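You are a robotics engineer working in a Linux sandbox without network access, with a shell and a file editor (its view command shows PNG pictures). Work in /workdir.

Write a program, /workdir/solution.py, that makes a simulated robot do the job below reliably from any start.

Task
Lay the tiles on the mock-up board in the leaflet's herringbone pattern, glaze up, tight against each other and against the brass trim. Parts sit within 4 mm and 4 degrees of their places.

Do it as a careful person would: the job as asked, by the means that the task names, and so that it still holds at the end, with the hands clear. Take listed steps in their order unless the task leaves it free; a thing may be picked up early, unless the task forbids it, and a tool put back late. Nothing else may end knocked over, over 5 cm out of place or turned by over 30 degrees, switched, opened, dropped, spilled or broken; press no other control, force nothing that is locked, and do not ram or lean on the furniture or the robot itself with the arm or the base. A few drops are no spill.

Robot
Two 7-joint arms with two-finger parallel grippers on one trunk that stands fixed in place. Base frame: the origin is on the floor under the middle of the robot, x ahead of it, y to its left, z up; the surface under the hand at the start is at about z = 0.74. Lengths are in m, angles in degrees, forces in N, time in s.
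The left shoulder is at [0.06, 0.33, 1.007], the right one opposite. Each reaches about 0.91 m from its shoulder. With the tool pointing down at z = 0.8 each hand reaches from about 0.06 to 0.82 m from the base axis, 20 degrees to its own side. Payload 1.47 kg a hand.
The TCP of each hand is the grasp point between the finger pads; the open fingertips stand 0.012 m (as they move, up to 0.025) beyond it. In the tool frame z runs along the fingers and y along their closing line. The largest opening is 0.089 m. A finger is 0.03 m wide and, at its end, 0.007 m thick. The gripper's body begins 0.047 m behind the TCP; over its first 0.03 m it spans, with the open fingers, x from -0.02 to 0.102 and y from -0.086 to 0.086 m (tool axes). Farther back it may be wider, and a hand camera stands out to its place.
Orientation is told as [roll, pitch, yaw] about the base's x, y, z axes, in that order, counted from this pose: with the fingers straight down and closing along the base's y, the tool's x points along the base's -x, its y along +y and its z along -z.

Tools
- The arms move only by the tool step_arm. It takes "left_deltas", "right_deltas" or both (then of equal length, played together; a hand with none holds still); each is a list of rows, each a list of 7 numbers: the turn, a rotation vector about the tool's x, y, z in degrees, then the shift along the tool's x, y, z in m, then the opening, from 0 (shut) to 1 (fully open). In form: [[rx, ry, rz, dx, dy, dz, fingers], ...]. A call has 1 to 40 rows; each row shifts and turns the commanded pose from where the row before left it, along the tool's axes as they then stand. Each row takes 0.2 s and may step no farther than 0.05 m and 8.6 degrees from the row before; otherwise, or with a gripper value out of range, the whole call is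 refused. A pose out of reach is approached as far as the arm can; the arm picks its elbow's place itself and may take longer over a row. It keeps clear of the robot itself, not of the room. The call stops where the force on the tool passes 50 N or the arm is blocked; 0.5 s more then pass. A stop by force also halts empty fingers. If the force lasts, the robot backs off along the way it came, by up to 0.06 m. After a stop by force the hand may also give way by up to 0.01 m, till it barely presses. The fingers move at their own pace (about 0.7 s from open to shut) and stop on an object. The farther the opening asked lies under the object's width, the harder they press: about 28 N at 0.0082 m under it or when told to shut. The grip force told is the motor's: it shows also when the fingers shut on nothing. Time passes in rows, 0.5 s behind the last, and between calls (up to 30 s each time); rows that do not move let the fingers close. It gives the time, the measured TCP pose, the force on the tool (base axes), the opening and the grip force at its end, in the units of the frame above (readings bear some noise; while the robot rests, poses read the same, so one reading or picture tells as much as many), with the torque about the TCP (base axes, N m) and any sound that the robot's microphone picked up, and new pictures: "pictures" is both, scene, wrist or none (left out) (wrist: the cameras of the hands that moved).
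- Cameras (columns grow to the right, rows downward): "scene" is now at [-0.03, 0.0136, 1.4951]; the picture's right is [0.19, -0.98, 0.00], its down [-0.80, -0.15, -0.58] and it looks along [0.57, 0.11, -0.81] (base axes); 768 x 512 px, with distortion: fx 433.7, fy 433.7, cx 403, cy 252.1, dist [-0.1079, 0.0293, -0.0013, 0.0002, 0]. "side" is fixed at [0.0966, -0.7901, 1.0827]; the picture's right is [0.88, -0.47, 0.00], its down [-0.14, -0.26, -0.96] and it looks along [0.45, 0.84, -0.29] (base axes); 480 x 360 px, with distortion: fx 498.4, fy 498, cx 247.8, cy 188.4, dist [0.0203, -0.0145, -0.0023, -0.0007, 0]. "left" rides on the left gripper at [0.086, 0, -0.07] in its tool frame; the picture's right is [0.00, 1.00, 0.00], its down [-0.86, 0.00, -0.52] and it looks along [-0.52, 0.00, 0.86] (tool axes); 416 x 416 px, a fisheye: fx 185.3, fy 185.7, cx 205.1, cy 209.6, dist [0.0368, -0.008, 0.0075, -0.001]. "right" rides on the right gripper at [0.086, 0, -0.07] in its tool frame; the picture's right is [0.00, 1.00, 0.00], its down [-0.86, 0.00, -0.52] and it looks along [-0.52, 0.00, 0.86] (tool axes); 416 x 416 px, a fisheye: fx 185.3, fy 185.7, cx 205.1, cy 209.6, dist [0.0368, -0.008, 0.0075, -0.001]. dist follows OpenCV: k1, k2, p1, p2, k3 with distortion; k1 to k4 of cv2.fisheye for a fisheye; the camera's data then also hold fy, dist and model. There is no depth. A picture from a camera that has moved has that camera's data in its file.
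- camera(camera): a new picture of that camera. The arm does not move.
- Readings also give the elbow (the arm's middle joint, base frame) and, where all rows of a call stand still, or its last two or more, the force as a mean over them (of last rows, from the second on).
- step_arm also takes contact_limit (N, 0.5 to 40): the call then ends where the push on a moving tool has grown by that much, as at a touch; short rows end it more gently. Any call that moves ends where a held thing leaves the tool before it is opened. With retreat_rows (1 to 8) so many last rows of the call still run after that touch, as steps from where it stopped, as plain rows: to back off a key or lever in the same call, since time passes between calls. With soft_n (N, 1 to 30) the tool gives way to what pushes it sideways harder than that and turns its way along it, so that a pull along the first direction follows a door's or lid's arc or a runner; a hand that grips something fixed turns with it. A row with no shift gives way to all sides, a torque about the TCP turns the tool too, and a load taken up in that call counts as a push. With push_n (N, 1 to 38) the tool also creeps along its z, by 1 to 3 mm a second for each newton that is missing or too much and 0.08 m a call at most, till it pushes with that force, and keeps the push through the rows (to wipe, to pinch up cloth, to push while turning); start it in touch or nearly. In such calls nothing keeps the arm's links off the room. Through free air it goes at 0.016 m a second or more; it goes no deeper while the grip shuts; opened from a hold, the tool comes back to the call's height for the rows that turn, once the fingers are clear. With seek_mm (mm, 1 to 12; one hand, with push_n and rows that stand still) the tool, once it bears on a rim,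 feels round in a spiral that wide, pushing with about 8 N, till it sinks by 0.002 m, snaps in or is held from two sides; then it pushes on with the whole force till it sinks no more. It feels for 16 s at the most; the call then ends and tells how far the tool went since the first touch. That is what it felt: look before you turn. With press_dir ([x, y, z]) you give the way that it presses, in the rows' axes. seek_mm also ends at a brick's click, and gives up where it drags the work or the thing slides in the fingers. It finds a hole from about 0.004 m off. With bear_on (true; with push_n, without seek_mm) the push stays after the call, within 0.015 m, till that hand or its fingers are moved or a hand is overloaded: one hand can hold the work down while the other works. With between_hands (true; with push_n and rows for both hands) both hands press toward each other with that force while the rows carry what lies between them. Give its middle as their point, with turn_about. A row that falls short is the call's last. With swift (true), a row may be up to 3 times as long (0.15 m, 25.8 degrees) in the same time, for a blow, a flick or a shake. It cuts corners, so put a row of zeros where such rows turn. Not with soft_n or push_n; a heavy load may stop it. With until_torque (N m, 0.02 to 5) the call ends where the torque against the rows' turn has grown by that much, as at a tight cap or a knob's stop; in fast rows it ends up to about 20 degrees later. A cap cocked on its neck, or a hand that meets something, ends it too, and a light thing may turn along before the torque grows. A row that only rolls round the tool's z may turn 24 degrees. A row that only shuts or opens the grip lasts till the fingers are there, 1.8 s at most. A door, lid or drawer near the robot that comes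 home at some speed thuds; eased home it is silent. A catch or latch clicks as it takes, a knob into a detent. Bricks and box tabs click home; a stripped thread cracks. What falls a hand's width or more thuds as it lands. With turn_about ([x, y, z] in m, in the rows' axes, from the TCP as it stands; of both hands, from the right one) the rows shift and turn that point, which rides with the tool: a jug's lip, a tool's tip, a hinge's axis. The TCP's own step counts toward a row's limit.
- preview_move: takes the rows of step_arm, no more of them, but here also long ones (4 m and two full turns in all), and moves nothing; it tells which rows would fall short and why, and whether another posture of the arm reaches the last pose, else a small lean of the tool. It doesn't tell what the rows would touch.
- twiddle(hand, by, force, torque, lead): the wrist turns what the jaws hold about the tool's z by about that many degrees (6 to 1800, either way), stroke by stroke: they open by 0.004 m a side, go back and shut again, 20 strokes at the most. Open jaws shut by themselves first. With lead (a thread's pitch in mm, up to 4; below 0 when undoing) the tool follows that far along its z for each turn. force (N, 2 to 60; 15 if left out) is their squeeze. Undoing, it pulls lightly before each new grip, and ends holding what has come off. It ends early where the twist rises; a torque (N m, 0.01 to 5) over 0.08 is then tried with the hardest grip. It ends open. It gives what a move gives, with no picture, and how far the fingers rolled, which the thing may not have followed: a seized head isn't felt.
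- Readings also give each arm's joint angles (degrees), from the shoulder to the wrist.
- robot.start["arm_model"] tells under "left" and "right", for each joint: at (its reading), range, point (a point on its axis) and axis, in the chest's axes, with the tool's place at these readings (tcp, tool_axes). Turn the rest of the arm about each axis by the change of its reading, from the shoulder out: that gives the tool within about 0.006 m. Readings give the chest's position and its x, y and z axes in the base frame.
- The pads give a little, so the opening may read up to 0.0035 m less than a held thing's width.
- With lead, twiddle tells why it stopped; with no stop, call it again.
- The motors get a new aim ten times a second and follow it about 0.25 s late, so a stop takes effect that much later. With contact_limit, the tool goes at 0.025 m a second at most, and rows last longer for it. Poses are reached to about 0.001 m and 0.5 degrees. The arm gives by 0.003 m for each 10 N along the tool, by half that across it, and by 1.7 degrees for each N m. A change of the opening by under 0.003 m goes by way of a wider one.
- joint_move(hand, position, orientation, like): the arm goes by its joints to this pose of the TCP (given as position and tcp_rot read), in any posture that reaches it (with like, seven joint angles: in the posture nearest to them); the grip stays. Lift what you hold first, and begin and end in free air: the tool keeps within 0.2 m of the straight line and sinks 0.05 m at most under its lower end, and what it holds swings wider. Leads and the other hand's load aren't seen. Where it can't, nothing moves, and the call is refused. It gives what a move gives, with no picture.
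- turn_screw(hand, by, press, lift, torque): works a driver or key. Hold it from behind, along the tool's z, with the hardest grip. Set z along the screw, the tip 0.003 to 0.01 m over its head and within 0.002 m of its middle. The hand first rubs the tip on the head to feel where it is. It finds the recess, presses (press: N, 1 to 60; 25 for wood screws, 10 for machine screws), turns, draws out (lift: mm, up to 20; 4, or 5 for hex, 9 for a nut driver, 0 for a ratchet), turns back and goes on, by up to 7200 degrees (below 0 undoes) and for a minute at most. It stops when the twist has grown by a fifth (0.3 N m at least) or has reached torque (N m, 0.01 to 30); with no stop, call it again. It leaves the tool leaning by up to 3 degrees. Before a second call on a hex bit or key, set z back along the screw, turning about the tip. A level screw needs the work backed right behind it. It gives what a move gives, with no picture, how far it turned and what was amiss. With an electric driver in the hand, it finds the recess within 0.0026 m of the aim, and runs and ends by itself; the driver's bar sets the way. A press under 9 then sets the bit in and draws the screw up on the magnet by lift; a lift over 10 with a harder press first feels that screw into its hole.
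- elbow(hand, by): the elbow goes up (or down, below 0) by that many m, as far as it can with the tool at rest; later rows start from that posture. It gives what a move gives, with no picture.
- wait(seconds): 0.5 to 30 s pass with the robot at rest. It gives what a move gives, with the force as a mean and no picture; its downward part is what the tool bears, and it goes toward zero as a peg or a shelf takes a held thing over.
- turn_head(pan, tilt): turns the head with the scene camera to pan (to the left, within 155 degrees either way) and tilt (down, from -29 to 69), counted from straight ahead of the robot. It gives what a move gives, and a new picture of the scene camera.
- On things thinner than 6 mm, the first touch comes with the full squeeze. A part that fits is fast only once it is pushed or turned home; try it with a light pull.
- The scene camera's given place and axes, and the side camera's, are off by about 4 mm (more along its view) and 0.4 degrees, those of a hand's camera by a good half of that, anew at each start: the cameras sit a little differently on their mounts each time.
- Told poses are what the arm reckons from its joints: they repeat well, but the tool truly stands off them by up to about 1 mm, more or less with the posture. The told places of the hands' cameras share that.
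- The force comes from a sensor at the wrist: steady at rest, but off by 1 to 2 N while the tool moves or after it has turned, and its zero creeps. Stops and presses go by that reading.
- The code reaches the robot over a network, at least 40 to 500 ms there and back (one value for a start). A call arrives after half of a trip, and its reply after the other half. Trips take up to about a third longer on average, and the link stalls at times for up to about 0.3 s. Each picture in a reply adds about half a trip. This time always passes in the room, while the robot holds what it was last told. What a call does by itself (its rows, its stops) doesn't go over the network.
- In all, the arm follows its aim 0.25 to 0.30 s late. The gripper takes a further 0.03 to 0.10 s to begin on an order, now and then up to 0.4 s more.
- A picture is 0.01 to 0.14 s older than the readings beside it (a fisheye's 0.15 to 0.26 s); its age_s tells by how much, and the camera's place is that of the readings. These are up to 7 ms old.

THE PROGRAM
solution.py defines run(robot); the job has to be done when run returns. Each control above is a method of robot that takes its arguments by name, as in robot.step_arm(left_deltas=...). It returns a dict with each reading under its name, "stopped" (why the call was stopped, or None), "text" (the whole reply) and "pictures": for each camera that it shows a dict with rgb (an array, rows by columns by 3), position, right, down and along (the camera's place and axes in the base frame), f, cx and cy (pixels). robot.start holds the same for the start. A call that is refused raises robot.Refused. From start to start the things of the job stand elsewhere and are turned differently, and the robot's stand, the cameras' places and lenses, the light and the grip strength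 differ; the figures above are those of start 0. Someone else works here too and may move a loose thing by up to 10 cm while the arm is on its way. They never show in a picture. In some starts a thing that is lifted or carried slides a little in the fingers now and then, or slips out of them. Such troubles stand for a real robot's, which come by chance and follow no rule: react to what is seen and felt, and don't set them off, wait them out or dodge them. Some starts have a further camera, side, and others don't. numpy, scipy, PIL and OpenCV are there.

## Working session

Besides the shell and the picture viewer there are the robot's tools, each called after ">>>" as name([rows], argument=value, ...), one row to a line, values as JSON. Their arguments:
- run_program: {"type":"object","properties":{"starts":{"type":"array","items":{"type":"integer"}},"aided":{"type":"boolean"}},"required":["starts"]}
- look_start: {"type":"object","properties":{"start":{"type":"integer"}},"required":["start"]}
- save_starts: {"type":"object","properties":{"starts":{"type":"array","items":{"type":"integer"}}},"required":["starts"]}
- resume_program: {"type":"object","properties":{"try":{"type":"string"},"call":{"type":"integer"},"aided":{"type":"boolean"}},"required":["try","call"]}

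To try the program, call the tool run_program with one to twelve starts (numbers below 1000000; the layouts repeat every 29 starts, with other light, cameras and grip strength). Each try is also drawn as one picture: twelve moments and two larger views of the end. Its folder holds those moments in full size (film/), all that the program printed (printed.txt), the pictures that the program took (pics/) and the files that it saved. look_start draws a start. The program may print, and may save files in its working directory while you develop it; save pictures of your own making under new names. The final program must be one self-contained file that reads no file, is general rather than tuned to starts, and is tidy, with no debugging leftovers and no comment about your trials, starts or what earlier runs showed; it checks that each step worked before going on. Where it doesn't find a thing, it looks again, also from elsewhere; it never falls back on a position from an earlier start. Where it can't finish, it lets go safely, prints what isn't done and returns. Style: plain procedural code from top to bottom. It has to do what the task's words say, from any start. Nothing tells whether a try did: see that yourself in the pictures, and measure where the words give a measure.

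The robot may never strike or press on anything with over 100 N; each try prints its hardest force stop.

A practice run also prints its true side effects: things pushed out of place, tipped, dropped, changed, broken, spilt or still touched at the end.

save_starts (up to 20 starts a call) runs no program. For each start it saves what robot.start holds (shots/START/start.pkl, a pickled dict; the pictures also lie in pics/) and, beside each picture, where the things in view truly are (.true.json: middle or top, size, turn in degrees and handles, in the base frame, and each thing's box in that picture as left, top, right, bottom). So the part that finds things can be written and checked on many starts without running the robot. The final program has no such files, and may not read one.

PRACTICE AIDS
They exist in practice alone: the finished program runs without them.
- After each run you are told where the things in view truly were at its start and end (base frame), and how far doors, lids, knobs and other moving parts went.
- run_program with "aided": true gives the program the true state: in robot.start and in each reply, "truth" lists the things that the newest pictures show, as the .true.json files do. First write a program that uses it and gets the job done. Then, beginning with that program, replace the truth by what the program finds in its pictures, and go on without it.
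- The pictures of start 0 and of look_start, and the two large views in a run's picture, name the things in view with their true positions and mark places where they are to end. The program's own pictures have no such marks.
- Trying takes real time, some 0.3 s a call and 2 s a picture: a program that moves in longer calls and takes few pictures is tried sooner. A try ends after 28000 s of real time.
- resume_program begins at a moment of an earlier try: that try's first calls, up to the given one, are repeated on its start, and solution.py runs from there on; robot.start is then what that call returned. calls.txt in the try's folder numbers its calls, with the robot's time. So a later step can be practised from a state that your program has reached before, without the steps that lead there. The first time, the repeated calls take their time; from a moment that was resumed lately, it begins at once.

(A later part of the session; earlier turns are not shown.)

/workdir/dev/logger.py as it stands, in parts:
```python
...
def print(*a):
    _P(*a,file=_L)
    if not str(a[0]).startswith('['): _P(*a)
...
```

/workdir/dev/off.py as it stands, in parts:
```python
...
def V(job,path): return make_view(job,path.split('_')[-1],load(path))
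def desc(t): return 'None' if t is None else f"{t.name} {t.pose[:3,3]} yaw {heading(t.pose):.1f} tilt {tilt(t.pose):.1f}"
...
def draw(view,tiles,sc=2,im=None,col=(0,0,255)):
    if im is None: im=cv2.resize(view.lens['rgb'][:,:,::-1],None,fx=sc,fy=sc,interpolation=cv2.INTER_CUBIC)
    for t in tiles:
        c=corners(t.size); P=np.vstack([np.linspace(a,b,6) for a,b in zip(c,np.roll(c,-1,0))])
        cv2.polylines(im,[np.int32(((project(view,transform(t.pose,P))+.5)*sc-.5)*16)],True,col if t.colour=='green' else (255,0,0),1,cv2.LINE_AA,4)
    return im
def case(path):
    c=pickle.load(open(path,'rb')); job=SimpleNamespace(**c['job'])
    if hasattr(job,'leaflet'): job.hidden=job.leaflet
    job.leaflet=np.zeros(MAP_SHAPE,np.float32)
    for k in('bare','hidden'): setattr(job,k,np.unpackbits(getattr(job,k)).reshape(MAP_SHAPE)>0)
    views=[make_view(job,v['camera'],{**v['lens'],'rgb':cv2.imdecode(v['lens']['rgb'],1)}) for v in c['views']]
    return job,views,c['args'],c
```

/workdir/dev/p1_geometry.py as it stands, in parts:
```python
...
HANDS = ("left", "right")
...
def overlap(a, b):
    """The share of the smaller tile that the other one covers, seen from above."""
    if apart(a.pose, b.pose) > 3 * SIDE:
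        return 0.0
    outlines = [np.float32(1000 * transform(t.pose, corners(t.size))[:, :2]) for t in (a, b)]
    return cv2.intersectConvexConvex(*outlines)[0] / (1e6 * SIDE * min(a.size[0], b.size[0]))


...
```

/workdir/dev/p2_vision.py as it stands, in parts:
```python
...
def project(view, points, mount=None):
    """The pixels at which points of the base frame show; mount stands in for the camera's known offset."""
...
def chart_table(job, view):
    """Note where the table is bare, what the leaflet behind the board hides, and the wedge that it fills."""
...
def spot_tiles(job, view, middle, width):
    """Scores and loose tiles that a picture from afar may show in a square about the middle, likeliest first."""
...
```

```bash
cd /workdir && grep -n -E "INJECTED|flip|Setback|turn_over" runs/013_start76/log.txt | cut -c1-150; awk '/INJECTED/{n++} n>=1' runs/013_start76/log.txt | head -58 | cut -c1-230
```

```text
18:[] INJECTED FLIP
19:[64.8] turn_over: right lean 50 open 0.07 spot [ 0.659 -0.172  0.79 ] cost 7.9
47:(flip) the white tile is not where it was
52:[] INJECTED FLIP
53:[132.1] turn_over: right lean 50 open 0.07 spot [ 0.393 -0.399  0.765] cost 7.3
66:(flip) the green half tile slipped out of the fingers
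555:[900.1] turn_over: right lean 50 open 0.07 spot [ 0.658 -0.178  0.79 ] cost 7.5
[] INJECTED FLIP
[64.8] turn_over: right lean 50 open 0.07 spot [ 0.659 -0.172  0.79 ] cost 7.9
[66.9] play:    r n=7 [0.6586, -0.1947, 0.7821] e=[-0.4, 0.1, -0.0] F=[0.3, 0.0, 0.4] w=0.07 f=0.1 q=[-24, 50, 29, 92, 36, 52, -120] [0.53, 98.16, 57.75]   
[68.7] play:    r n=6 [0.6582, -0.1944, 0.7684] e=[-0.8, 0.4, 0.3] F=[0.1, 0.0, 0.0] w=0.07 f=0.0 q=[-24, 52, 29, 92, 36, 51, -121] [0.53, 99.17, 57.01]   
[68.7] feel:   dir [-0.0, -0.0, -1.0] left 0.3 False
[70.0] play:    r n=1 [0.6582, -0.1946, 0.7673] e=[-0.8, 0.2, -0.8] F=[0.0, 0.0, 0.3] w=0.0497 f=25.9 q=[-24, 52, 29, 92, 36, 51, -121] [0.53, 99.17, 57.01]   
[74.4] play:    r n=18 [0.6578, -0.1538, 0.8604] e=[-1.2, 0.5, 0.0] F=[0.1, -0.4, -0.8] w=0.0497 f=26.2 q=[33, 54, -7, 59, -29, 88, -56] [0.62, 69.13, 96.95] PIC  
[] fit_rectangle: in hand [-0.1  0.  -0.4] 5.8 deg, agree 0.58
[78.1] play:    r n=20 [0.6583, -0.1537, 0.8089] e=[-0.7, 0.6, 7.5] F=[-0.1, 0.1, 0.2] w=0.0497 f=25.8 q=[33, 58, -7, 60, -29, 84, -53] [0.61, 66.03, 91.76]  touch 
[78.1] feel:   dir [-0.0, -0.0, -1.0] left 1.5 True
[79.2] play:    r n=1 [0.6583, -0.1537, 0.8089] e=[-0.7, 0.6, 0.0] F=[-0.1, 0.2, -0.1] w=0.056 f=0.0 q=[33, 58, -7, 60, -29, 84, -53] [0.61, 66.42, 92.35]   
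[80.4] play:    r n=1 [0.6582, -0.1537, 0.8089] e=[-0.8, 0.6, 0.0] F=[0.1, 0.1, 0.0] w=0.0889 f=0.0 q=[33, 58, -7, 60, -29, 84, -53] [0.61, 66.42, 92.35]   
[87.2] play:    r n=31 [0.658, -0.1996, 0.893] e=[-1.0, 0.9, 0.6] F=[-0.3, 0.1, 0.4] w=0.0889 f=0.1 q=[7, 32, -9, 91, 50, 68, 64] [0.53, -92.38, 66.11]   
[89.7] play:    r n=9 [0.6579, -0.2141, 0.8077] e=[-1.1, 0.4, 0.3] F=[-0.2, 0.2, -0.3] w=0.07 f=0.0 q=[6, 40, -9, 92, 54, 63, 56] [0.52, -86.14, 59.44]   
[91.9] play:    r n=8 [0.6586, -0.2, 0.8073] e=[-0.4, 0.5, -0.1] F=[0.0, -0.3, 0.1] w=0.07 f=0.0 q=[7, 40, -9, 92, 54, 62, 57] [0.52, -87.16, 58.35]   
[91.9] feel:   dir [-0.0, 1.0, -0.0] left -0.5 False
[93.1] play:    r n=1 [0.6585, -0.2001, 0.8074] e=[-0.5, 0.4, -0.0] F=[-0.7, 0.2, 0.3] w=0.0497 f=25.9 q=[7, 40, -9, 92, 54, 62, 57] [0.52, -87.16, 58.35]   
[98.4] play:    r n=19 [0.659, -0.1599, 0.81] e=[0.0, 0.1, -0.4] F=[0.2, -0.2, 0.2] w=0.0497 f=26.0 q=[48, 70, -37, 52, -10, 88, 117] [0.63, -113.42, 100.25] PIC  
[] fit_rectangle: in hand [-4.6 -0.   7.5] 2.8 deg, agree 0.62
[100.0] play:    r n=1 [0.6581, -0.1634, 0.8106] e=[-0.9, 1.2, 0.2] F=[0.4, -0.4, 0.0] w=0.0497 f=26.1 q=[48, 69, -37, 54, -10, 87, 117] [0.63, -113.19, 99.22]   
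[103.5] play:    r n=17 [0.6583, -0.1639, 0.7689] e=[-0.7, 0.7, 6.4] F=[0.7, -0.2, 0.6] w=0.0497 f=26.1 q=[47, 74, -36, 52, -9, 85, 119] [0.63, -116.09, 97.0]  touch 
[103.5] feel:   dir [-0.0, -0.0, -1.0] left 0.4 True
[104.6] play:    r n=1 [0.6582, -0.164, 0.7688] e=[-0.8, 0.6, -0.1] F=[-0.3, -0.3, 0.0] w=0.056 f=0.1 q=[47, 74, -36, 52, -9, 85, 119] [0.63, -115.71, 97.23]   
[106.5] play:    r n=6 [0.6587, -0.1635, 0.8428] e=[-0.3, 1.1, 0.4] F=[0.1, 0.0, -0.3] w=0.056 f=0.0 q=[48, 67, -38, 53, -11, 89, 116] [0.63, -111.18, 101.28] PIC  
[106.5] confirm_tile: #2 None
[108.8] play:    r n=8 [0.6389, -0.1814, 0.8787] e=[-0.7, 0.9, 0.7] F=[-0.3, -0.2, -0.2] w=0.0889 f=0.1 q=[34, 32, -25, 92, 14, 60, 91] [0.54, -100.0, 71.36] PIC  
[112.1] play:    r n=13 [0.6384, -0.1812, 0.8776] e=[-1.2, 1.1, -0.4] F=[0.3, 0.1, -0.6] w=0.0889 f=0.2 q=[20, 29, -7, 92, 4, 58, -2] [0.54, 0.0, 71.36] PIC  
[115.3] play:    r n=13 [0.6391, -0.181, 0.8785] e=[-0.5, 1.3, 0.5] F=[0.3, -0.1, -0.5] w=0.0889 f=0.0 q=[8, 29, 9, 92, -5, 58, -97] [0.54, 100.0, 71.36] PIC  
[115.3] measure_tile: #3 None cpu 2.0
(flip) the white tile is not where it was
[122.5] play:    r n=18 [0.14, -0.7385, 1.058] e=[-0.2, 1.5, 0.9] F=[-0.2, 0.0, -0.3] w=0.0889 f=0.1 q=[-40, -16, -34, 115, -9, 78, -72] [0.45, 78.96, 89.86]   
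[124.8] take_stock: laid 0 loose 15 strays [] COUNT ['upturned tile [0.6577, -0.1815, 0.75] yaw 90.0 tilt 0.0', 'white tile [0.5575, 0.3629, 0.75] yaw 91.9 tilt 0.0', 'white tile [0.8677, 0.4361, 0.75] yaw 83.3 tilt 0.0', 'white t
[132.1] play:    r n=16 [0.3961, -0.4201, 0.8368] e=[-0.2, 0.5, -0.6] F=[-0.3, 0.2, -0.5] w=0.07 f=0.0 q=[-52, 16, 15, 128, 33, 76, -150] [0.39, 122.12, 78.82] PIC  
[132.1] confirm_tile: #4 green half tile [0.393, -0.4036, 0.75] yaw 6.1 tilt 0.0 a=0.90 off 2
[] INJECTED FLIP
[132.1] turn_over: right lean 50 open 0.07 spot [ 0.393 -0.399  0.765] cost 7.3
[134.2] play:    r n=7 [0.3945, -0.4205, 0.7825] e=[-0.4, 0.4, 0.4] F=[-0.1, -0.2, -0.4] w=0.07 f=0.1 q=[-51, 24, 15, 128, 31, 69, -154] [0.39, 128.07, 73.56]   
[136.0] play:    r n=6 [0.3944, -0.4213, 0.7684] e=[-0.5, -0.4, 0.3] F=[-0.2, -0.1, 0.3] w=0.07 f=0.1 q=[-50, 26, 14, 128, 31, 68, -154] [0.39, 129.23, 72.03]   
[136.0] feel:   dir [-0.0, -0.0, -1.0] left 0.3 False
[137.2] play:    r n=1 [0.3945, -0.4214, 0.7676] e=[-0.4, -0.5, -0.5] F=[-0.1, 0.0, 0.8] w=0.0497 f=26.6 q=[-50, 26, 14, 128, 31, 68, -154] [0.39, 129.23, 72.03]   
[139.4] play:    r n=18 [0.3945, -0.4089, 0.8169] e=[3.9, -28.3, -18.5] F=[0.3, 1.3, 0.1] w=0.036 f=0.1 q=[-44, 6, 16, 139, 29, 58, -138] [0.26, 82.05, 47.5] PIC stopped in row 8 (right hand): the held thing left the tool; the com
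[140.7] play:    r n=3 [0.3941, -0.4109, 0.8562] e=[-0.4, -2.0, -1.2] F=[-0.2, 0.6, 0.1] w=0.036 f=0.1 q=[-44, 0, 15, 138, 29, 65, -136] [0.34, 112.16, 71.07]   
[142.3] play:    r n=5 [0.3734, -0.3961, 0.8772] e=[-0.2, -3.2, -0.8] F=[0.2, -0.5, -0.2] w=0.0886 f=0.1 q=[-40, -25, 29, 154, 16, 49, -112] [0.27, 100.0, 60.34] PIC  
[143.4] play:    r n=2 [0.3735, -0.3924, 0.878] e=[-0.1, 0.5, 0.0] F=[-0.1, 0.0, 0.0] w=0.0886 f=0.0 q=[-40, -25, 29, 154, 16, 49, -112] [0.27, 100.0, 60.34] PIC  
[146.7] play:    r n=13 [0.3739, -0.3921, 0.8774] e=[0.3, 0.8, -0.6] F=[-0.2, -0.2, 0.1] w=0.0886 f=0.0 q=[-59, -31, 48, 153, 29, 54, -23] [0.27, 0.0, 60.34] PIC  
[150.0] play:    r n=13 [0.3736, -0.3919, 0.8774] e=[0.0, 1.0, -0.6] F=[0.0, -0.2, 0.0] w=0.0886 f=0.0 q=[-76, -46, 62, 151, 46, 64, 64] [0.27, -100.0, 60.34] PIC  
[150.0] measure_tile: #5 green half tile [0.3881, -0.4305, 0.75] yaw 8.9 tilt 0.0 a=0.82 off 34
[150.0] measure_tile: #6 None
(flip) the green half tile slipped out of the fingers
[156.9] play:    r n=17 [0.1415, -0.7407, 1.0555] e=[1.3, -0.7, -1.6] F=[0.1, -0.2, -0.1] w=0.0886 f=0.0 q=[-82, -11, 3, 114, 1, 77, -80] [0.45, 78.96, 89.86]   
[157.8] take_stock: laid 0 loose 15 strays [] COUNT ['upturned tile [0.6575, -0.1815, 0.75] yaw 89.9 tilt 0.0', 'white tile [0.5574, 0.3629, 0.75] yaw 91.9 tilt 0.0', 'white tile [0.8677, 0.436, 0.75] yaw 83.2 tilt 0.0', 'white ti
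[157.8] choose: green half tile [0.5916, 0.4805, 0.75] yaw 76.3 tilt 0.0 
[164.4] play:    l n=15 [0.5916, 0.4811, 0.8351] e=[-0.0, 0.6, -2.3] F=[-0.1, 0.0, -0.3] w=0.07 f=0.0 q=[-37, 27, 24, 106, -14, 50, -110] [0.48, -119.49, 61.31] PIC  
[164.4] confirm_tile: #7 green half tile [0.5886, 0.4793, 0.75] yaw 76.8 tilt 0.0 a=0.93 off 3
[164.4] carry: left lean 0 open 0.07 spot [0.67  0.21  0.768] cost 1.2
[166.8] play:    l n=7 [0.5872, 0.4798, 0.7761] e=[-1.4, 0.5, -2.6] F=[-0.4, -0.1, -0.3] w=0.07 f=0.1 q=[-36, 32, 22, 109, -17, 42, -108] [0.47, -119.02, 53.32]   
[167.6] play:    l n=1 [0.589, 0.48, 0.7794] e=[0.4, 0.7, 0.7] F=[-0.2, 0.0, -0.1] w=0.07 f=0.2 q=[-36, 32, 22, 109, -17, 42, -108] [0.47, -119.02, 53.32]   
[169.4] play:    l n=6 [0.5893, 0.4803, 0.7654] e=[0.7, 1.0, 0.7] F=[-0.1, -0.1, 0.1] w=0.07 f=0.0 q=[-36, 34, 21, 109, -18, 40, -107] [0.47, -119.02, 51.59]   
```

```bash
cd /workdir && sed -n '25p' runs/013_start80/log.txt | cut -c130-700; sed -n '466,540p' runs/013_start80/log.txt | cut -c1-330 | sed 's/COUNT.*//; s/out of reach, approached as far as the arm can/OOR/'
```

```text
-65] [0.59, 79.59, 82.71] PIC   NOTE ['right hand out of reach, approached as far as the arm can: row 16 (row 16: the arm would meet the other arm; short by 0.004 m and 5.0 degrees)']
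[892.4] play:    r n=4 [0.6505, -0.0233, 0.8676] e=[0.3, 0.5, 0.2] F=[-0.1, 0.0, -0.1] w=0.0888 f=0.0 q=[10, 48, 29, 68, -23, 70, -52] [0.6, 62.59, 79.47] PIC  
[892.4] confirm_tile: #24 green half tile [0.6867, -0.0236, 0.768] yaw -0.3 tilt 0.0 a=0.84 off 1 gap [-0.5, -0.2, 0.0]
[898.1] play:    r n=19 [0.1408, -0.7396, 1.0568] e=[0.7, 0.3, -0.2] F=[0.1, 0.3, 1.0] w=0.0888 f=0.0 q=[-59, -13, -18, 115, -4, 77, -75] [0.45, 78.96, 89.86]   
[900.2] take_stock: laid 9 loose 5 strays [] 
[900.2] choose: white half tile [0.0395, 0.5289, 0.75] yaw 22.5 tilt 0.0 
[908.2] play:    l n=17 [0.0388, 0.5333, 0.8366] e=[0.8, 0.7, -0.8] F=[0.1, 0.1, -0.4] w=0.0699 f=0.0 q=[-101, -36, 3, 170, 5, 56, 11] [0.19, 14.41, 68.55] PIC  
[908.2] confirm_tile: #25 None
[911.8] play:    l n=12 [0.03, 0.6294, 0.8784] e=[0.8, 0.9, 0.4] F=[0.6, -0.4, -0.8] w=0.0888 f=0.1 q=[-118, -29, 23, 158, 14, 50, 90] [0.25, 100.0, 61.43] PIC  
[915.5] play:    l n=13 [0.0298, 0.629, 0.878] e=[0.6, 0.5, 0.0] F=[0.1, -0.3, 0.1] w=0.0888 f=0.1 q=[-99, -27, 4, 158, 2, 48, -1] [0.25, -0.0, 61.43] PIC  
[919.2] play:    l n=13 [0.0293, 0.6287, 0.8783] e=[0.1, 0.2, 0.3] F=[0.0, -0.1, -0.2] w=0.0888 f=0.1 q=[-81, -28, -15, 158, -9, 49, -93] [0.25, -100.0, 61.43] PIC  
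[919.2] measure_tile: #26 None
Setback: the white half tile is not where it was
[923.1] play:    l n=5 [0.1396, 0.7405, 1.0571] e=[-0.5, 0.4, 0.1] F=[-0.1, 0.1, 0.0] w=0.0888 f=0.0 q=[-73, -12, -5, 115, -1, 77, -78] [0.45, -78.96, 89.86]   
[925.0] take_stock: laid 9 loose 6 strays [] 
[925.0] choose: white half tile [0.229, -0.4101, 0.75] yaw 18.7 tilt 0.0 
[939.8] play:    l n=60 [0.4703, 0.1725, 0.8615] e=[243.8, 575.2, 24.1] F=[0.0, -0.1, -0.1] w=0.0699 f=0.1 q=[1, -2, 19, 142, 11, 30, -4] [0.6, 6.8, 52.51] PIC  
[943.7] play:    l n=15 [0.262, -0.3222, 0.84] e=[35.5, 80.5, 2.6] F=[0.2, -0.1, -0.4] w=0.0699 f=0.1 q=[52, 41, 26, 91, -30, 36, 25] [0.6, 6.8, 52.51] PIC   NOTE ['left hand OOR: row 13 (row 13: the arm would meet the other arm; short by 0.043 m and 2.0 degrees)']
[945.0] play:    l n=3 [0.2623, -0.3219, 0.84] e=[35.8, 80.8, 2.6] F=[0.3, -0.2, -0.4] w=0.0699 f=0.0 q=[52, 40, 26, 91, -30, 36, 25] [0.6, 6.8, 52.51] PIC   NOTE ['left hand OOR: row 1 (row 1: the arm would meet the other arm; short by 0.044 m and 2.0 degrees)']
Setback: the left hand falls short of its goal
[956.5] play:    l n=46 [0.1431, 0.7404, 1.058] e=[3.0, 0.3, 1.0] F=[0.1, -0.3, -0.3] w=0.0699 f=0.1 q=[-3, -30, -60, 113, -26, 84, -56] [0.45, -78.96, 89.86]   
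[957.6] play:    l n=1 [0.1401, 0.7403, 1.057] e=[0.0, 0.2, 0.0] F=[0.1, -0.5, -0.2] w=0.0699 f=0.1 q=[-3, -30, -60, 114, -26, 84, -56] [0.45, -78.96, 89.86]   
[960.1] take_stock: laid 9 loose 6 strays [] 
[960.1] choose: white half tile [0.229, -0.4101, 0.75] yaw 18.7 tilt 0.0 
[975.5] play:    l n=60 [0.4418, 0.1076, 0.8637] e=[215.3, 510.3, 26.3] F=[-0.1, -0.2, -0.2] w=0.0699 f=0.0 q=[14, -3, 16, 143, 10, 29, -2] [0.6, 6.8, 52.51] PIC  
[979.0] play:    l n=13 [0.2604, -0.3205, 0.8411] e=[33.9, 82.2, 3.7] F=[0.4, -0.2, -0.5] w=0.0699 f=0.1 q=[55, 39, 22, 92, -26, 35, 22] [0.6, 6.8, 52.51] PIC   NOTE ['left hand OOR: row 11 (row 11: the arm would meet the other arm; short by 0.043 m and 2.0 degrees)']
[980.3] play:    l n=3 [0.2606, -0.3202, 0.8411] e=[34.1, 82.5, 3.7] F=[0.2, -0.1, -0.2] w=0.0699 f=0.0 q=[55, 39, 22, 92, -26, 35, 22] [0.6, 6.8, 52.51] PIC   NOTE ['left hand OOR: row 1 (row 1: the arm would meet the other arm; short by 0.044 m and 2.0 degrees)']
Setback: the left hand falls short of its goal
[991.7] play:    l n=46 [0.14, 0.741, 1.0544] e=[-0.1, 0.9, -2.6] F=[0.4, -0.3, -0.1] w=0.0699 f=0.1 q=[3, -36, -62, 113, -32, 86, -52] [0.45, -78.96, 89.86]   
[994.4] take_stock: laid 9 loose 7 strays [] 
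[994.4] choose: white half tile [0.039, 0.5323, 0.75] yaw 22.1 tilt 0.0 
[1002.2] play:    l n=17 [0.0378, 0.5356, 0.8371] e=[0.3, -0.4, -0.3] F=[0.2, -0.3, -0.3] w=0.0699 f=0.0 q=[-102, -35, 4, 170, 5, 56, 10] [0.19, 14.06, 68.12] PIC  
[1002.2] confirm_tile: #27 None
[1005.8] play:    l n=12 [0.029, 0.6286, 0.8778] e=[0.1, 0.1, -0.2] F=[0.6, -0.4, -0.7] w=0.0888 f=0.1 q=[-118, -28, 23, 157, 14, 50, 90] [0.25, 100.0, 61.43] PIC  
[1009.5] play:    l n=13 [0.0288, 0.6285, 0.8778] e=[-0.1, 0.0, -0.2] F=[0.2, -0.4, -0.3] w=0.0888 f=0.1 q=[-99, -26, 4, 158, 2, 49, -2] [0.25, -0.0, 61.43] PIC  
[1013.2] play:    l n=13 [0.0286, 0.6281, 0.8781] e=[-0.3, -0.4, 0.1] F=[0.1, -0.1, -0.3] w=0.0888 f=0.1 q=[-82, -27, -15, 158, -9, 49, -93] [0.25, -100.0, 61.43] PIC  
[1013.2] measure_tile: #28 None
Setback: the white half tile is not where it was
[1017.1] play:    l n=5 [0.14, 0.7406, 1.0567] e=[-0.1, 0.5, -0.3] F=[-0.1, -0.1, -0.2] w=0.0888 f=0.0 q=[-74, -12, -4, 115, -1, 77, -78] [0.45, -78.96, 89.86]   
[1019.0] take_stock: laid 9 loose 7 strays [] 
[1019.0] choose: white half tile [0.229, -0.4101, 0.75] yaw 18.7 tilt 0.0 
[1034.3] play:    l n=61 [0.5, 0.1832, 0.8708] e=[269.2, 601.2, 28.1] F=[-0.2, -0.4, 0.3] w=0.0145 f=0.1 q=[-2, 2, 19, 134, 6, 37, -6] [0.63, -0.0, 67.97] PIC  
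[1038.2] play:    l n=15 [0.2552, -0.3648, 0.8455] e=[24.4, 53.2, 2.8] F=[-0.6, -0.3, -0.6] w=0.0145 f=0.1 q=[55, 51, 30, 71, -29, 50, 14] [0.63, -0.0, 67.97] PIC   NOTE ['left hand OOR: row 13 (row 13: the arm would meet the other arm; short by 0.012 m and 1.0 degrees)']
[1039.5] play:    l n=3 [0.2561, -0.3647, 0.8453] e=[25.3, 53.3, 2.6] F=[0.0, -0.1, 0.0] w=0.0145 f=0.1 q=[55, 51, 30, 71, -29, 50, 14] [0.63, -0.0, 67.97] PIC   NOTE ['left hand OOR: row 1 (row 1: the arm would meet the other arm; short by 0.029 m and 2.0 degrees)']
Setback: the left hand falls short of its goal
[1044.0] play:    l n=51 [0.4661, -0.2488, 0.8912] e=[326.0, -988.9, -165.8] F=[-0.3, -0.3, -0.7] w=0.0145 f=0.0 q=[35, 45, 30, 74, -23, 53, -4] [0.45, -78.96, 89.86]   
[1050.5] play:    l n=27 [0.138, 0.7399, 1.0599] e=[-2.1, -0.2, 2.9] F=[0.1, 0.1, -0.5] w=0.0145 f=0.1 q=[-37, -16, -37, 114, -10, 78, -71] [0.45, -78.96, 89.86]   
[1051.6] play:    l n=1 [0.1407, 0.7391, 1.0563] e=[0.6, -1.0, -0.7] F=[0.0, -0.1, 0.2] w=0.0145 f=0.2 q=[-37, -16, -37, 115, -10, 78, -70] [0.45, -78.96, 89.86]   
[1053.5] take_stock: laid 9 loose 7 strays [] 
[1053.5] choose: white half tile [0.0385, 0.529, 0.75] yaw 23.6 tilt 0.0 
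[1086.0] play:    r n=168 [0.5633, -0.4961, 0.7665] e=[526.7, -1008.6, -76.5] F=[-2.8, 1.8, 5.0] w=0.0152 f=0.0 q=[-44, 26, 23, 129, -26, 12, 35] [0.62, -33.22, 32.07] PIC stopped in row 30 (right hand): the force on the tool passed its limit at 50 N (the readings are from after the stop); the commanded pose is now the measured 
Setback: stopped in row 30 (right hand): the force on the tool passed its limit at 50 N (the readings are from after the stop); the commanded pose is now the measured one
[1088.1] play:    r n=5 [0.5616, -0.4965, 0.8581] e=[-1.7, -0.4, 0.7] F=[-0.5, 0.3, 0.1] w=0.0147 f=0.0 q=[-54, 13, 35, 129, -10, 24, 24] [0.39, -16.61, 36.83]    NOTE ['stops so far: 1, the hardest at 50 N']
[1091.5] play:    r n=11 [0.1371, -0.738, 1.0563] e=[-3.0, 1.9, -0.7] F=[0.4, 0.6, 0.2] w=0.0147 f=0.0 q=[-81, -13, 1, 116, 0, 77, -79] [0.45, 78.96, 89.86]    NOTE ['stops so far: 1, the hardest at 50 N']
[1092.5] play:    r n=1 [0.1402, -0.7398, 1.0569] e=[0.1, 0.1, -0.1] F=[0.3, 0.4, 0.3] w=0.0147 f=0.0 q=[-81, -12, 2, 115, 0, 77, -79] [0.45, 78.96, 89.86]    NOTE ['stops so far: 1, the hardest at 50 N']
[1093.7] take_stock: laid 9 loose 7 strays [] 
[1093.7] choose: white half tile [0.229, -0.4101, 0.75] yaw 18.7 tilt 0.0 
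[1111.8] play:    l n=61 [0.2205, -0.2724, 0.8664] e=[-10.3, 145.6, 23.7] F=[-0.1, -0.5, 0.1] w=0.0145 f=0.0 q=[40, 34, 41, 100, -31, 43, 10] [0.63, -0.0, 67.97] PIC   NOTE ['left hand OOR: row 13 (row 13: the arm would meet the other arm; short by 0.01 m and 1.0 degrees)', 'stops so fa
[1113.1] play:    l n=5 [0.2205, -0.2723, 0.8665] e=[-10.3, 145.7, 23.8] F=[0.1, -0.1, -0.1] w=0.0145 f=0.0 q=[40, 34, 41, 101, -31, 43, 10] [0.63, -0.0, 67.97] PIC   NOTE ['left hand OOR: row 1 (row 1: the arm would meet the other arm; short by 0.037 m and 2.0 degrees)', 'stops so far:
[1114.4] play:    l n=5 [0.2205, -0.2723, 0.8665] e=[-10.3, 145.7, 23.8] F=[0.2, -0.1, -0.2] w=0.0145 f=0.2 q=[40, 34, 41, 101, -31, 43, 10] [0.63, -0.0, 67.97] PIC   NOTE ['left hand OOR: row 1 (row 1: the arm would meet the other arm; short by 0.037 m and 2.0 degrees)', 'stops so far:
Setback: the left hand falls short of its goal
[1126.9] play:    l n=52 [0.1408, 0.7412, 1.0553] e=[0.7, 1.1, -1.7] F=[-0.1, -0.4, -0.5] w=0.0145 f=0.0 q=[-7, -27, -59, 114, -23, 82, -59] [0.45, -78.96, 89.86]    NOTE ['stops so far: 1, the hardest at 50 N']
[1129.4] take_stock: laid 9 loose 7 strays [] 
[1129.4] choose: white half tile [0.0385, 0.529, 0.75] yaw 23.6 tilt 0.0 
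[1163.2] play:    r n=168 [0.5843, -0.481, 0.7694] e=[547.7, -993.5, -73.6] F=[-1.6, -0.2, -1.2] w=0.0156 f=0.2 q=[-32, 26, 14, 126, -14, 12, 30] [0.62, -33.22, 32.07] PIC stopped in row 33 (right hand): the force on the tool passed its limit at 56 N (the readings are from after the stop); the commanded pose is now the measured 
Setback: stopped in row 33 (right hand): the force on the tool passed its limit at 56 N (the readings are from after the stop); the commanded pose is now the measured one
[1165.3] play:    r n=5 [0.5822, -0.4801, 0.8555] e=[-2.1, 0.9, -1.9] F=[-0.2, 0.6, -0.1] w=0.0147 f=0.1 q=[-37, 14, 21, 127, -6, 22, 24] [0.41, -19.38, 36.88]    NOTE ['stops so far: 2, the hardest at 56 N']
[1169.4] play:    r n=12 [0.1362, -0.7387, 1.049] e=[-3.9, 1.2, -8.0] F=[0.1, 0.6, 0.3] w=0.0147 f=0.1 q=[-65, -13, -14, 117, -2, 75, -77] [0.45, 78.96, 89.86]    NOTE ['stops so far: 2, the hardest at 56 N']
[1171.3] play:    r n=1 [0.1388, -0.7396, 1.0563] e=[-1.3, 0.3, -0.7] F=[0.1, 0.6, 0.2] w=0.0147 f=0.0 q=[-64, -12, -13, 115, -3, 77, -77] [0.45, 78.96, 89.86]    NOTE ['stops so far: 2, the hardest at 56 N']
[1172.6] take_stock: laid 9 loose 7 strays [] 
[1172.6] choose: upturned half tile [0.6266, -0.4658, 0.75] yaw -1.9 tilt 0.0 ASIDE
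[1181.0] play:    r n=16 [0.6256, -0.4838, 0.8369] e=[-0.4, -0.6, -0.5] F=[-1.3, -1.0, -1.4] w=0.0697 f=0.0 q=[-47, 53, 24, 73, 25, 82, -125] [0.59, 110.73, 90.94] PIC   NOTE ['stops so far: 2, the hardest at 56 N']
[1181.0] confirm_tile: #29 upturned half tile [0.6247, -0.4668, 0.75] yaw -2.3 tilt 0.0 a=0.99 off 2
[1181.0] turn_over: right lean 50 open 0.07 spot [ 0.625 -0.462  0.765] cost 6.8
[1183.6] play:    r n=7 [0.6235, -0.4849, 0.7819] e=[-0.5, -0.7, -0.2] F=[-1.3, -0.6, -1.5] w=0.0697 f=0.0 q=[-46, 58, 24, 74, 24, 77, -127] [0.59, 114.26, 86.84]    NOTE ['stops so far: 2, the hardest at 56 N']
[1185.8] play:    r n=6 [0.6232, -0.4843, 0.7671] e=[-0.8, -0.1, -1.0] F=[-0.1, 0.0, -0.2] w=0.0697 f=0.1 q=[-46, 59, 23, 74, 24, 76, -128] [0.59, 115.15, 86.08]    NOTE ['stops so far: 2, the hardest at 56 N']
```

```bash
cd /workdir && sed -n '355,366p' runs/013_start80/log.txt | cut -c1-200; grep -h "in hand" runs/013_start*/log.txt | awk '{print $5,$6,$7,$8,$9,$10,$11,$12,$13}' | tr '\n' ';'; grep -h -o "heard: [a-z ,]*" runs/0*/log.txt | sort | uniq -c;  grep -h -o "out of reach.*" runs/01[0-3]*/log.txt | sed 's/[0-9.]\+/N/g' | cut -c1-250 | sort | uniq -c | sort -rn | head
```

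```text
[707.2] play:    r n=20 [0.7156, -0.2791, 0.8374] e=[2.6, -1.4, 0.0] F=[0.0, 0.3, -0.4] w=0.0697 f=0.1 q=[-14, 48, 29, 73, -24, 64, -112] [0.58, 124.36, 73.95] PIC  
[707.2] confirm_tile: #19 green tile [0.7111, -0.2774, 0.75] yaw 128.0 tilt 0.0 a=0.84 off 2
[707.2] carry: right lean 0 open 0.07 spot [0.597 0.061 0.768] cost 2.2
[709.9] play:    r n=7 [0.7135, -0.2795, 0.7784] e=[2.4, -2.1, -0.3] F=[0.4, -0.2, -0.7] w=0.0697 f=0.0 q=[-14, 52, 27, 76, -25, 58, -110] [0.58, 123.41, 67.0]   
[711.2] play:    r n=1 [0.7112, -0.2775, 0.779] e=[0.1, -0.1, 0.3] F=[-0.2, 0.2, -0.7] w=0.0697 f=0.0 q=[-14, 52, 27, 76, -25, 58, -110] [0.58, 123.41, 67.0]   
[713.3] play:    r n=6 [0.7113, -0.2776, 0.7646] e=[0.2, -0.2, -0.1] F=[0.2, -0.2, 0.0] w=0.0697 f=0.0 q=[-14, 53, 27, 76, -26, 56, -110] [0.58, 123.41, 65.57]   
[713.3] feel:   dir [-0.0, -0.0, -1.0] left -0.1 False
[714.8] play:    r n=1 [0.7112, -0.2775, 0.7646] e=[0.1, -0.1, -0.1] F=[0.2, -0.1, 0.2] w=0.0357 f=0.1 q=[-14, 53, 27, 76, -26, 56, -110] [0.58, 123.41, 65.57]   
[715.9] play:    r n=1 [0.7112, -0.2775, 0.7646] e=[0.1, -0.1, -0.1] F=[0.0, 0.0, 0.0] w=0.0357 f=0.0 q=[-14, 53, 27, 76, -26, 56, -110] [0.58, 123.41, 65.57]   
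[717.5] play:    r n=1 [0.7112, -0.2775, 0.7646] e=[0.1, -0.1, -0.1] F=[0.2, -0.1, 0.0] w=0.0697 f=0.1 q=[-14, 53, 27, 76, -26, 56, -110] [0.58, 123.41, 65.57]   
Setback: the fingers did not close on the green tile
[719.4] play:    r n=5 [0.7116, -0.2771, 0.8574] e=[0.5, 0.3, 0.0] F=[-0.1, -0.2, -0.1] w=0.0697 f=0.1 q=[-14, 46, 29, 73, -22, 66, -112] [0.59, 123.41, 76.13]   
[-0.1 0. -0.4] 5.8 deg, agree 0.58  ;[-4.6 -0. 7.5] 2.8 deg, agree 0.62  ;[-0.2 0. -2.2] 4.9 deg, agree 0.71  ;[-2.4 0. -5.3] 1.5 deg, agree 0.59  ;[-0.3 0. -1. ] 0.9 deg, agree 0.61 ;[ 3.2 0. -7.8] 6.6 deg, agree 0.49 ;[-0.5 0. -1.5] 0.0 deg, agree 0.44  ;[2.5 0. 0. ] 1.1 deg, agree 0.75 ;[-2.6 0. -0.3] 1.2 deg, agree 0.78  ;[-2.9 -0. -0.1] 1.4 deg, agree 0.73  ;[-2.2 0. -3.1] 2.3 deg, agree 0.50  ;[-5.4 -0. -6. ] 4.3 deg, agree 0.60 ;[-0.1 0. -2.9] 1.5 deg, agree 0.52  ;[ 0.6 -0. -0.7] 3.7 deg, agree 0.61 ;[1.7 0. 0.2] 1.0 deg, agree 0.73  ;[-0.8 0. -3.6] 0.9 deg, agree 0.49  ;[ 6.4 0. -2.9] 3.9 deg, agree 0.56 ;[-5.3 0. 2.7] 6.1 deg, agree 0.50  ;[-0.2 0. -2.2] 2.3 deg, agree 0.85  ;[0.9 0. 0.1] 14.3 deg, agree 0.56  ;[10.1 0. 7.3] 7.7 deg, agree 0.87  ;[-0.2 0. 1.5] 3.6 deg, agree 0.76  ;[0.7 0. 3.6] 3.9 deg, agree 0.66  ;[ 0.4 -0. -0.6] 9.4 deg, agree 0.69 ;[-1.7 0. 5.6] 9.5 deg, agree 0.75  ;[0.4 0. 0.7] 0.7 deg, agree 0.70  ;[ 0.1 -0. 0. ] 0.1 deg, agree 0.88;[-1.6 0. 0.7] 0.1 deg, agree 0.89  ;[-1. -0. -3.] 2.7 deg, agree 0.50  ;[ 0.6 0. -2.4] 0.1 deg, agree 0.65 ;[-1. 0. 0.1] 1.2 deg, agree 0.77  ;[-1.2 0. -6.1] 2.4 deg, agree 0.47  ;[-0. -0. -1.5] 1.4 deg, agree 0.84  ;[-6.5 0. -7.4] 5.7 deg, agree 0.57  ;[ 1.2 0. -1. ] 6.2 deg, agree 0.48;[-1. 0. -6.2] 11.8 deg, agree 0.75  ;[ 2.3 -0. 1. ] 3.2 deg, agree 0.70;[-0.9 0. -3.7] 2.6 deg, agree 0.86  ;[1.8 0. 0.2] 1.6 deg, agree 0.61  ;[-0.7 0.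 -5.3] 7.2 deg, agree 0.93  ;[ 1.3 0. -1.1] 1.4 deg, agree 0.81 ;[-1.2 0. -3.6] 1.8 deg, agree 0.53  ;[3.5 0. 1.6] 0.2 deg, agree 0.87  ;[-2.3 0. 3.1] 17.0 deg, agree 0.55  ;[0.8 0. 1.9] 0.1 deg, agree 0.62  ;      1 heard: crash
      9 out of reach, approached as far as the arm can: row N (row N: the arm would meet the other arm; short by N m and N degrees)']
      3 out of reach, approached as far as the arm can: row N (row N: the arm would meet the other arm; short by N m and N degrees)', 'stops so far: N, the hardest at N N']
```

```bash
cd /workdir && grep -n " 89[89]\.[0-9] s\| 90[01]\.[0-9] s" runs/013_start80/calls.txt; cat > dev/t33.py <<'E'
exec(open('dev/off.py').read())
import os
job,views,args,c=case('runs/013_start80/case025.pkl')
F=sorted(glob.glob('runs/013_start80/pics/*_scene.png'),key=lambda f:int(os.path.basename(f).split('_')[0]))
f=F[18]; print(f); v=V(job,f[:-4]); chart_table(job,v)
M=spot_tiles(job,v,job.board[:3,3],1.4)
K=[]
for sc,t in M:
    if all(overlap(t,o)<=.3 for o in K): K.append(t); print(round(float(sc),2),desc(t))
im=draw(v,K,2)
for h in HANDS:
    for P in (job.shoulder[h],): cv2.circle(im,tuple(np.int32(project(v,P)*2).tolist()),8,(0,255,255),2)
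cv2.imwrite('pics/z.png',im)
E
python3 dev/t33.py
```

```text
304:304 898.1 s step_arm
305:305 900.2 s joint_move
306:306 901.6 s turn_head
runs/013_start80/pics/358_scene.png
1.0 white tile [ 0.8571 -0.2319  0.75  ] yaw 125.0 tilt 0.0
0.99 white tile [0.8026 0.4699 0.75  ] yaw 55.0 tilt 0.0
0.99 upturned tile [ 0.5557 -0.2107  0.75  ] yaw 75.0 tilt 0.0
1.0 upturned half tile [ 0.567  -0.4522  0.75  ] yaw 0.0 tilt 0.0
1.0 upturned half tile [ 0.381  -0.1085  0.75  ] yaw 10.0 tilt 0.0
0.34 white half tile [0.0407 0.5298 0.75  ] yaw 25.0 tilt 0.0
0.29 white half tile [ 0.2301 -0.4123  0.75  ] yaw 20.0 tilt 0.0
```

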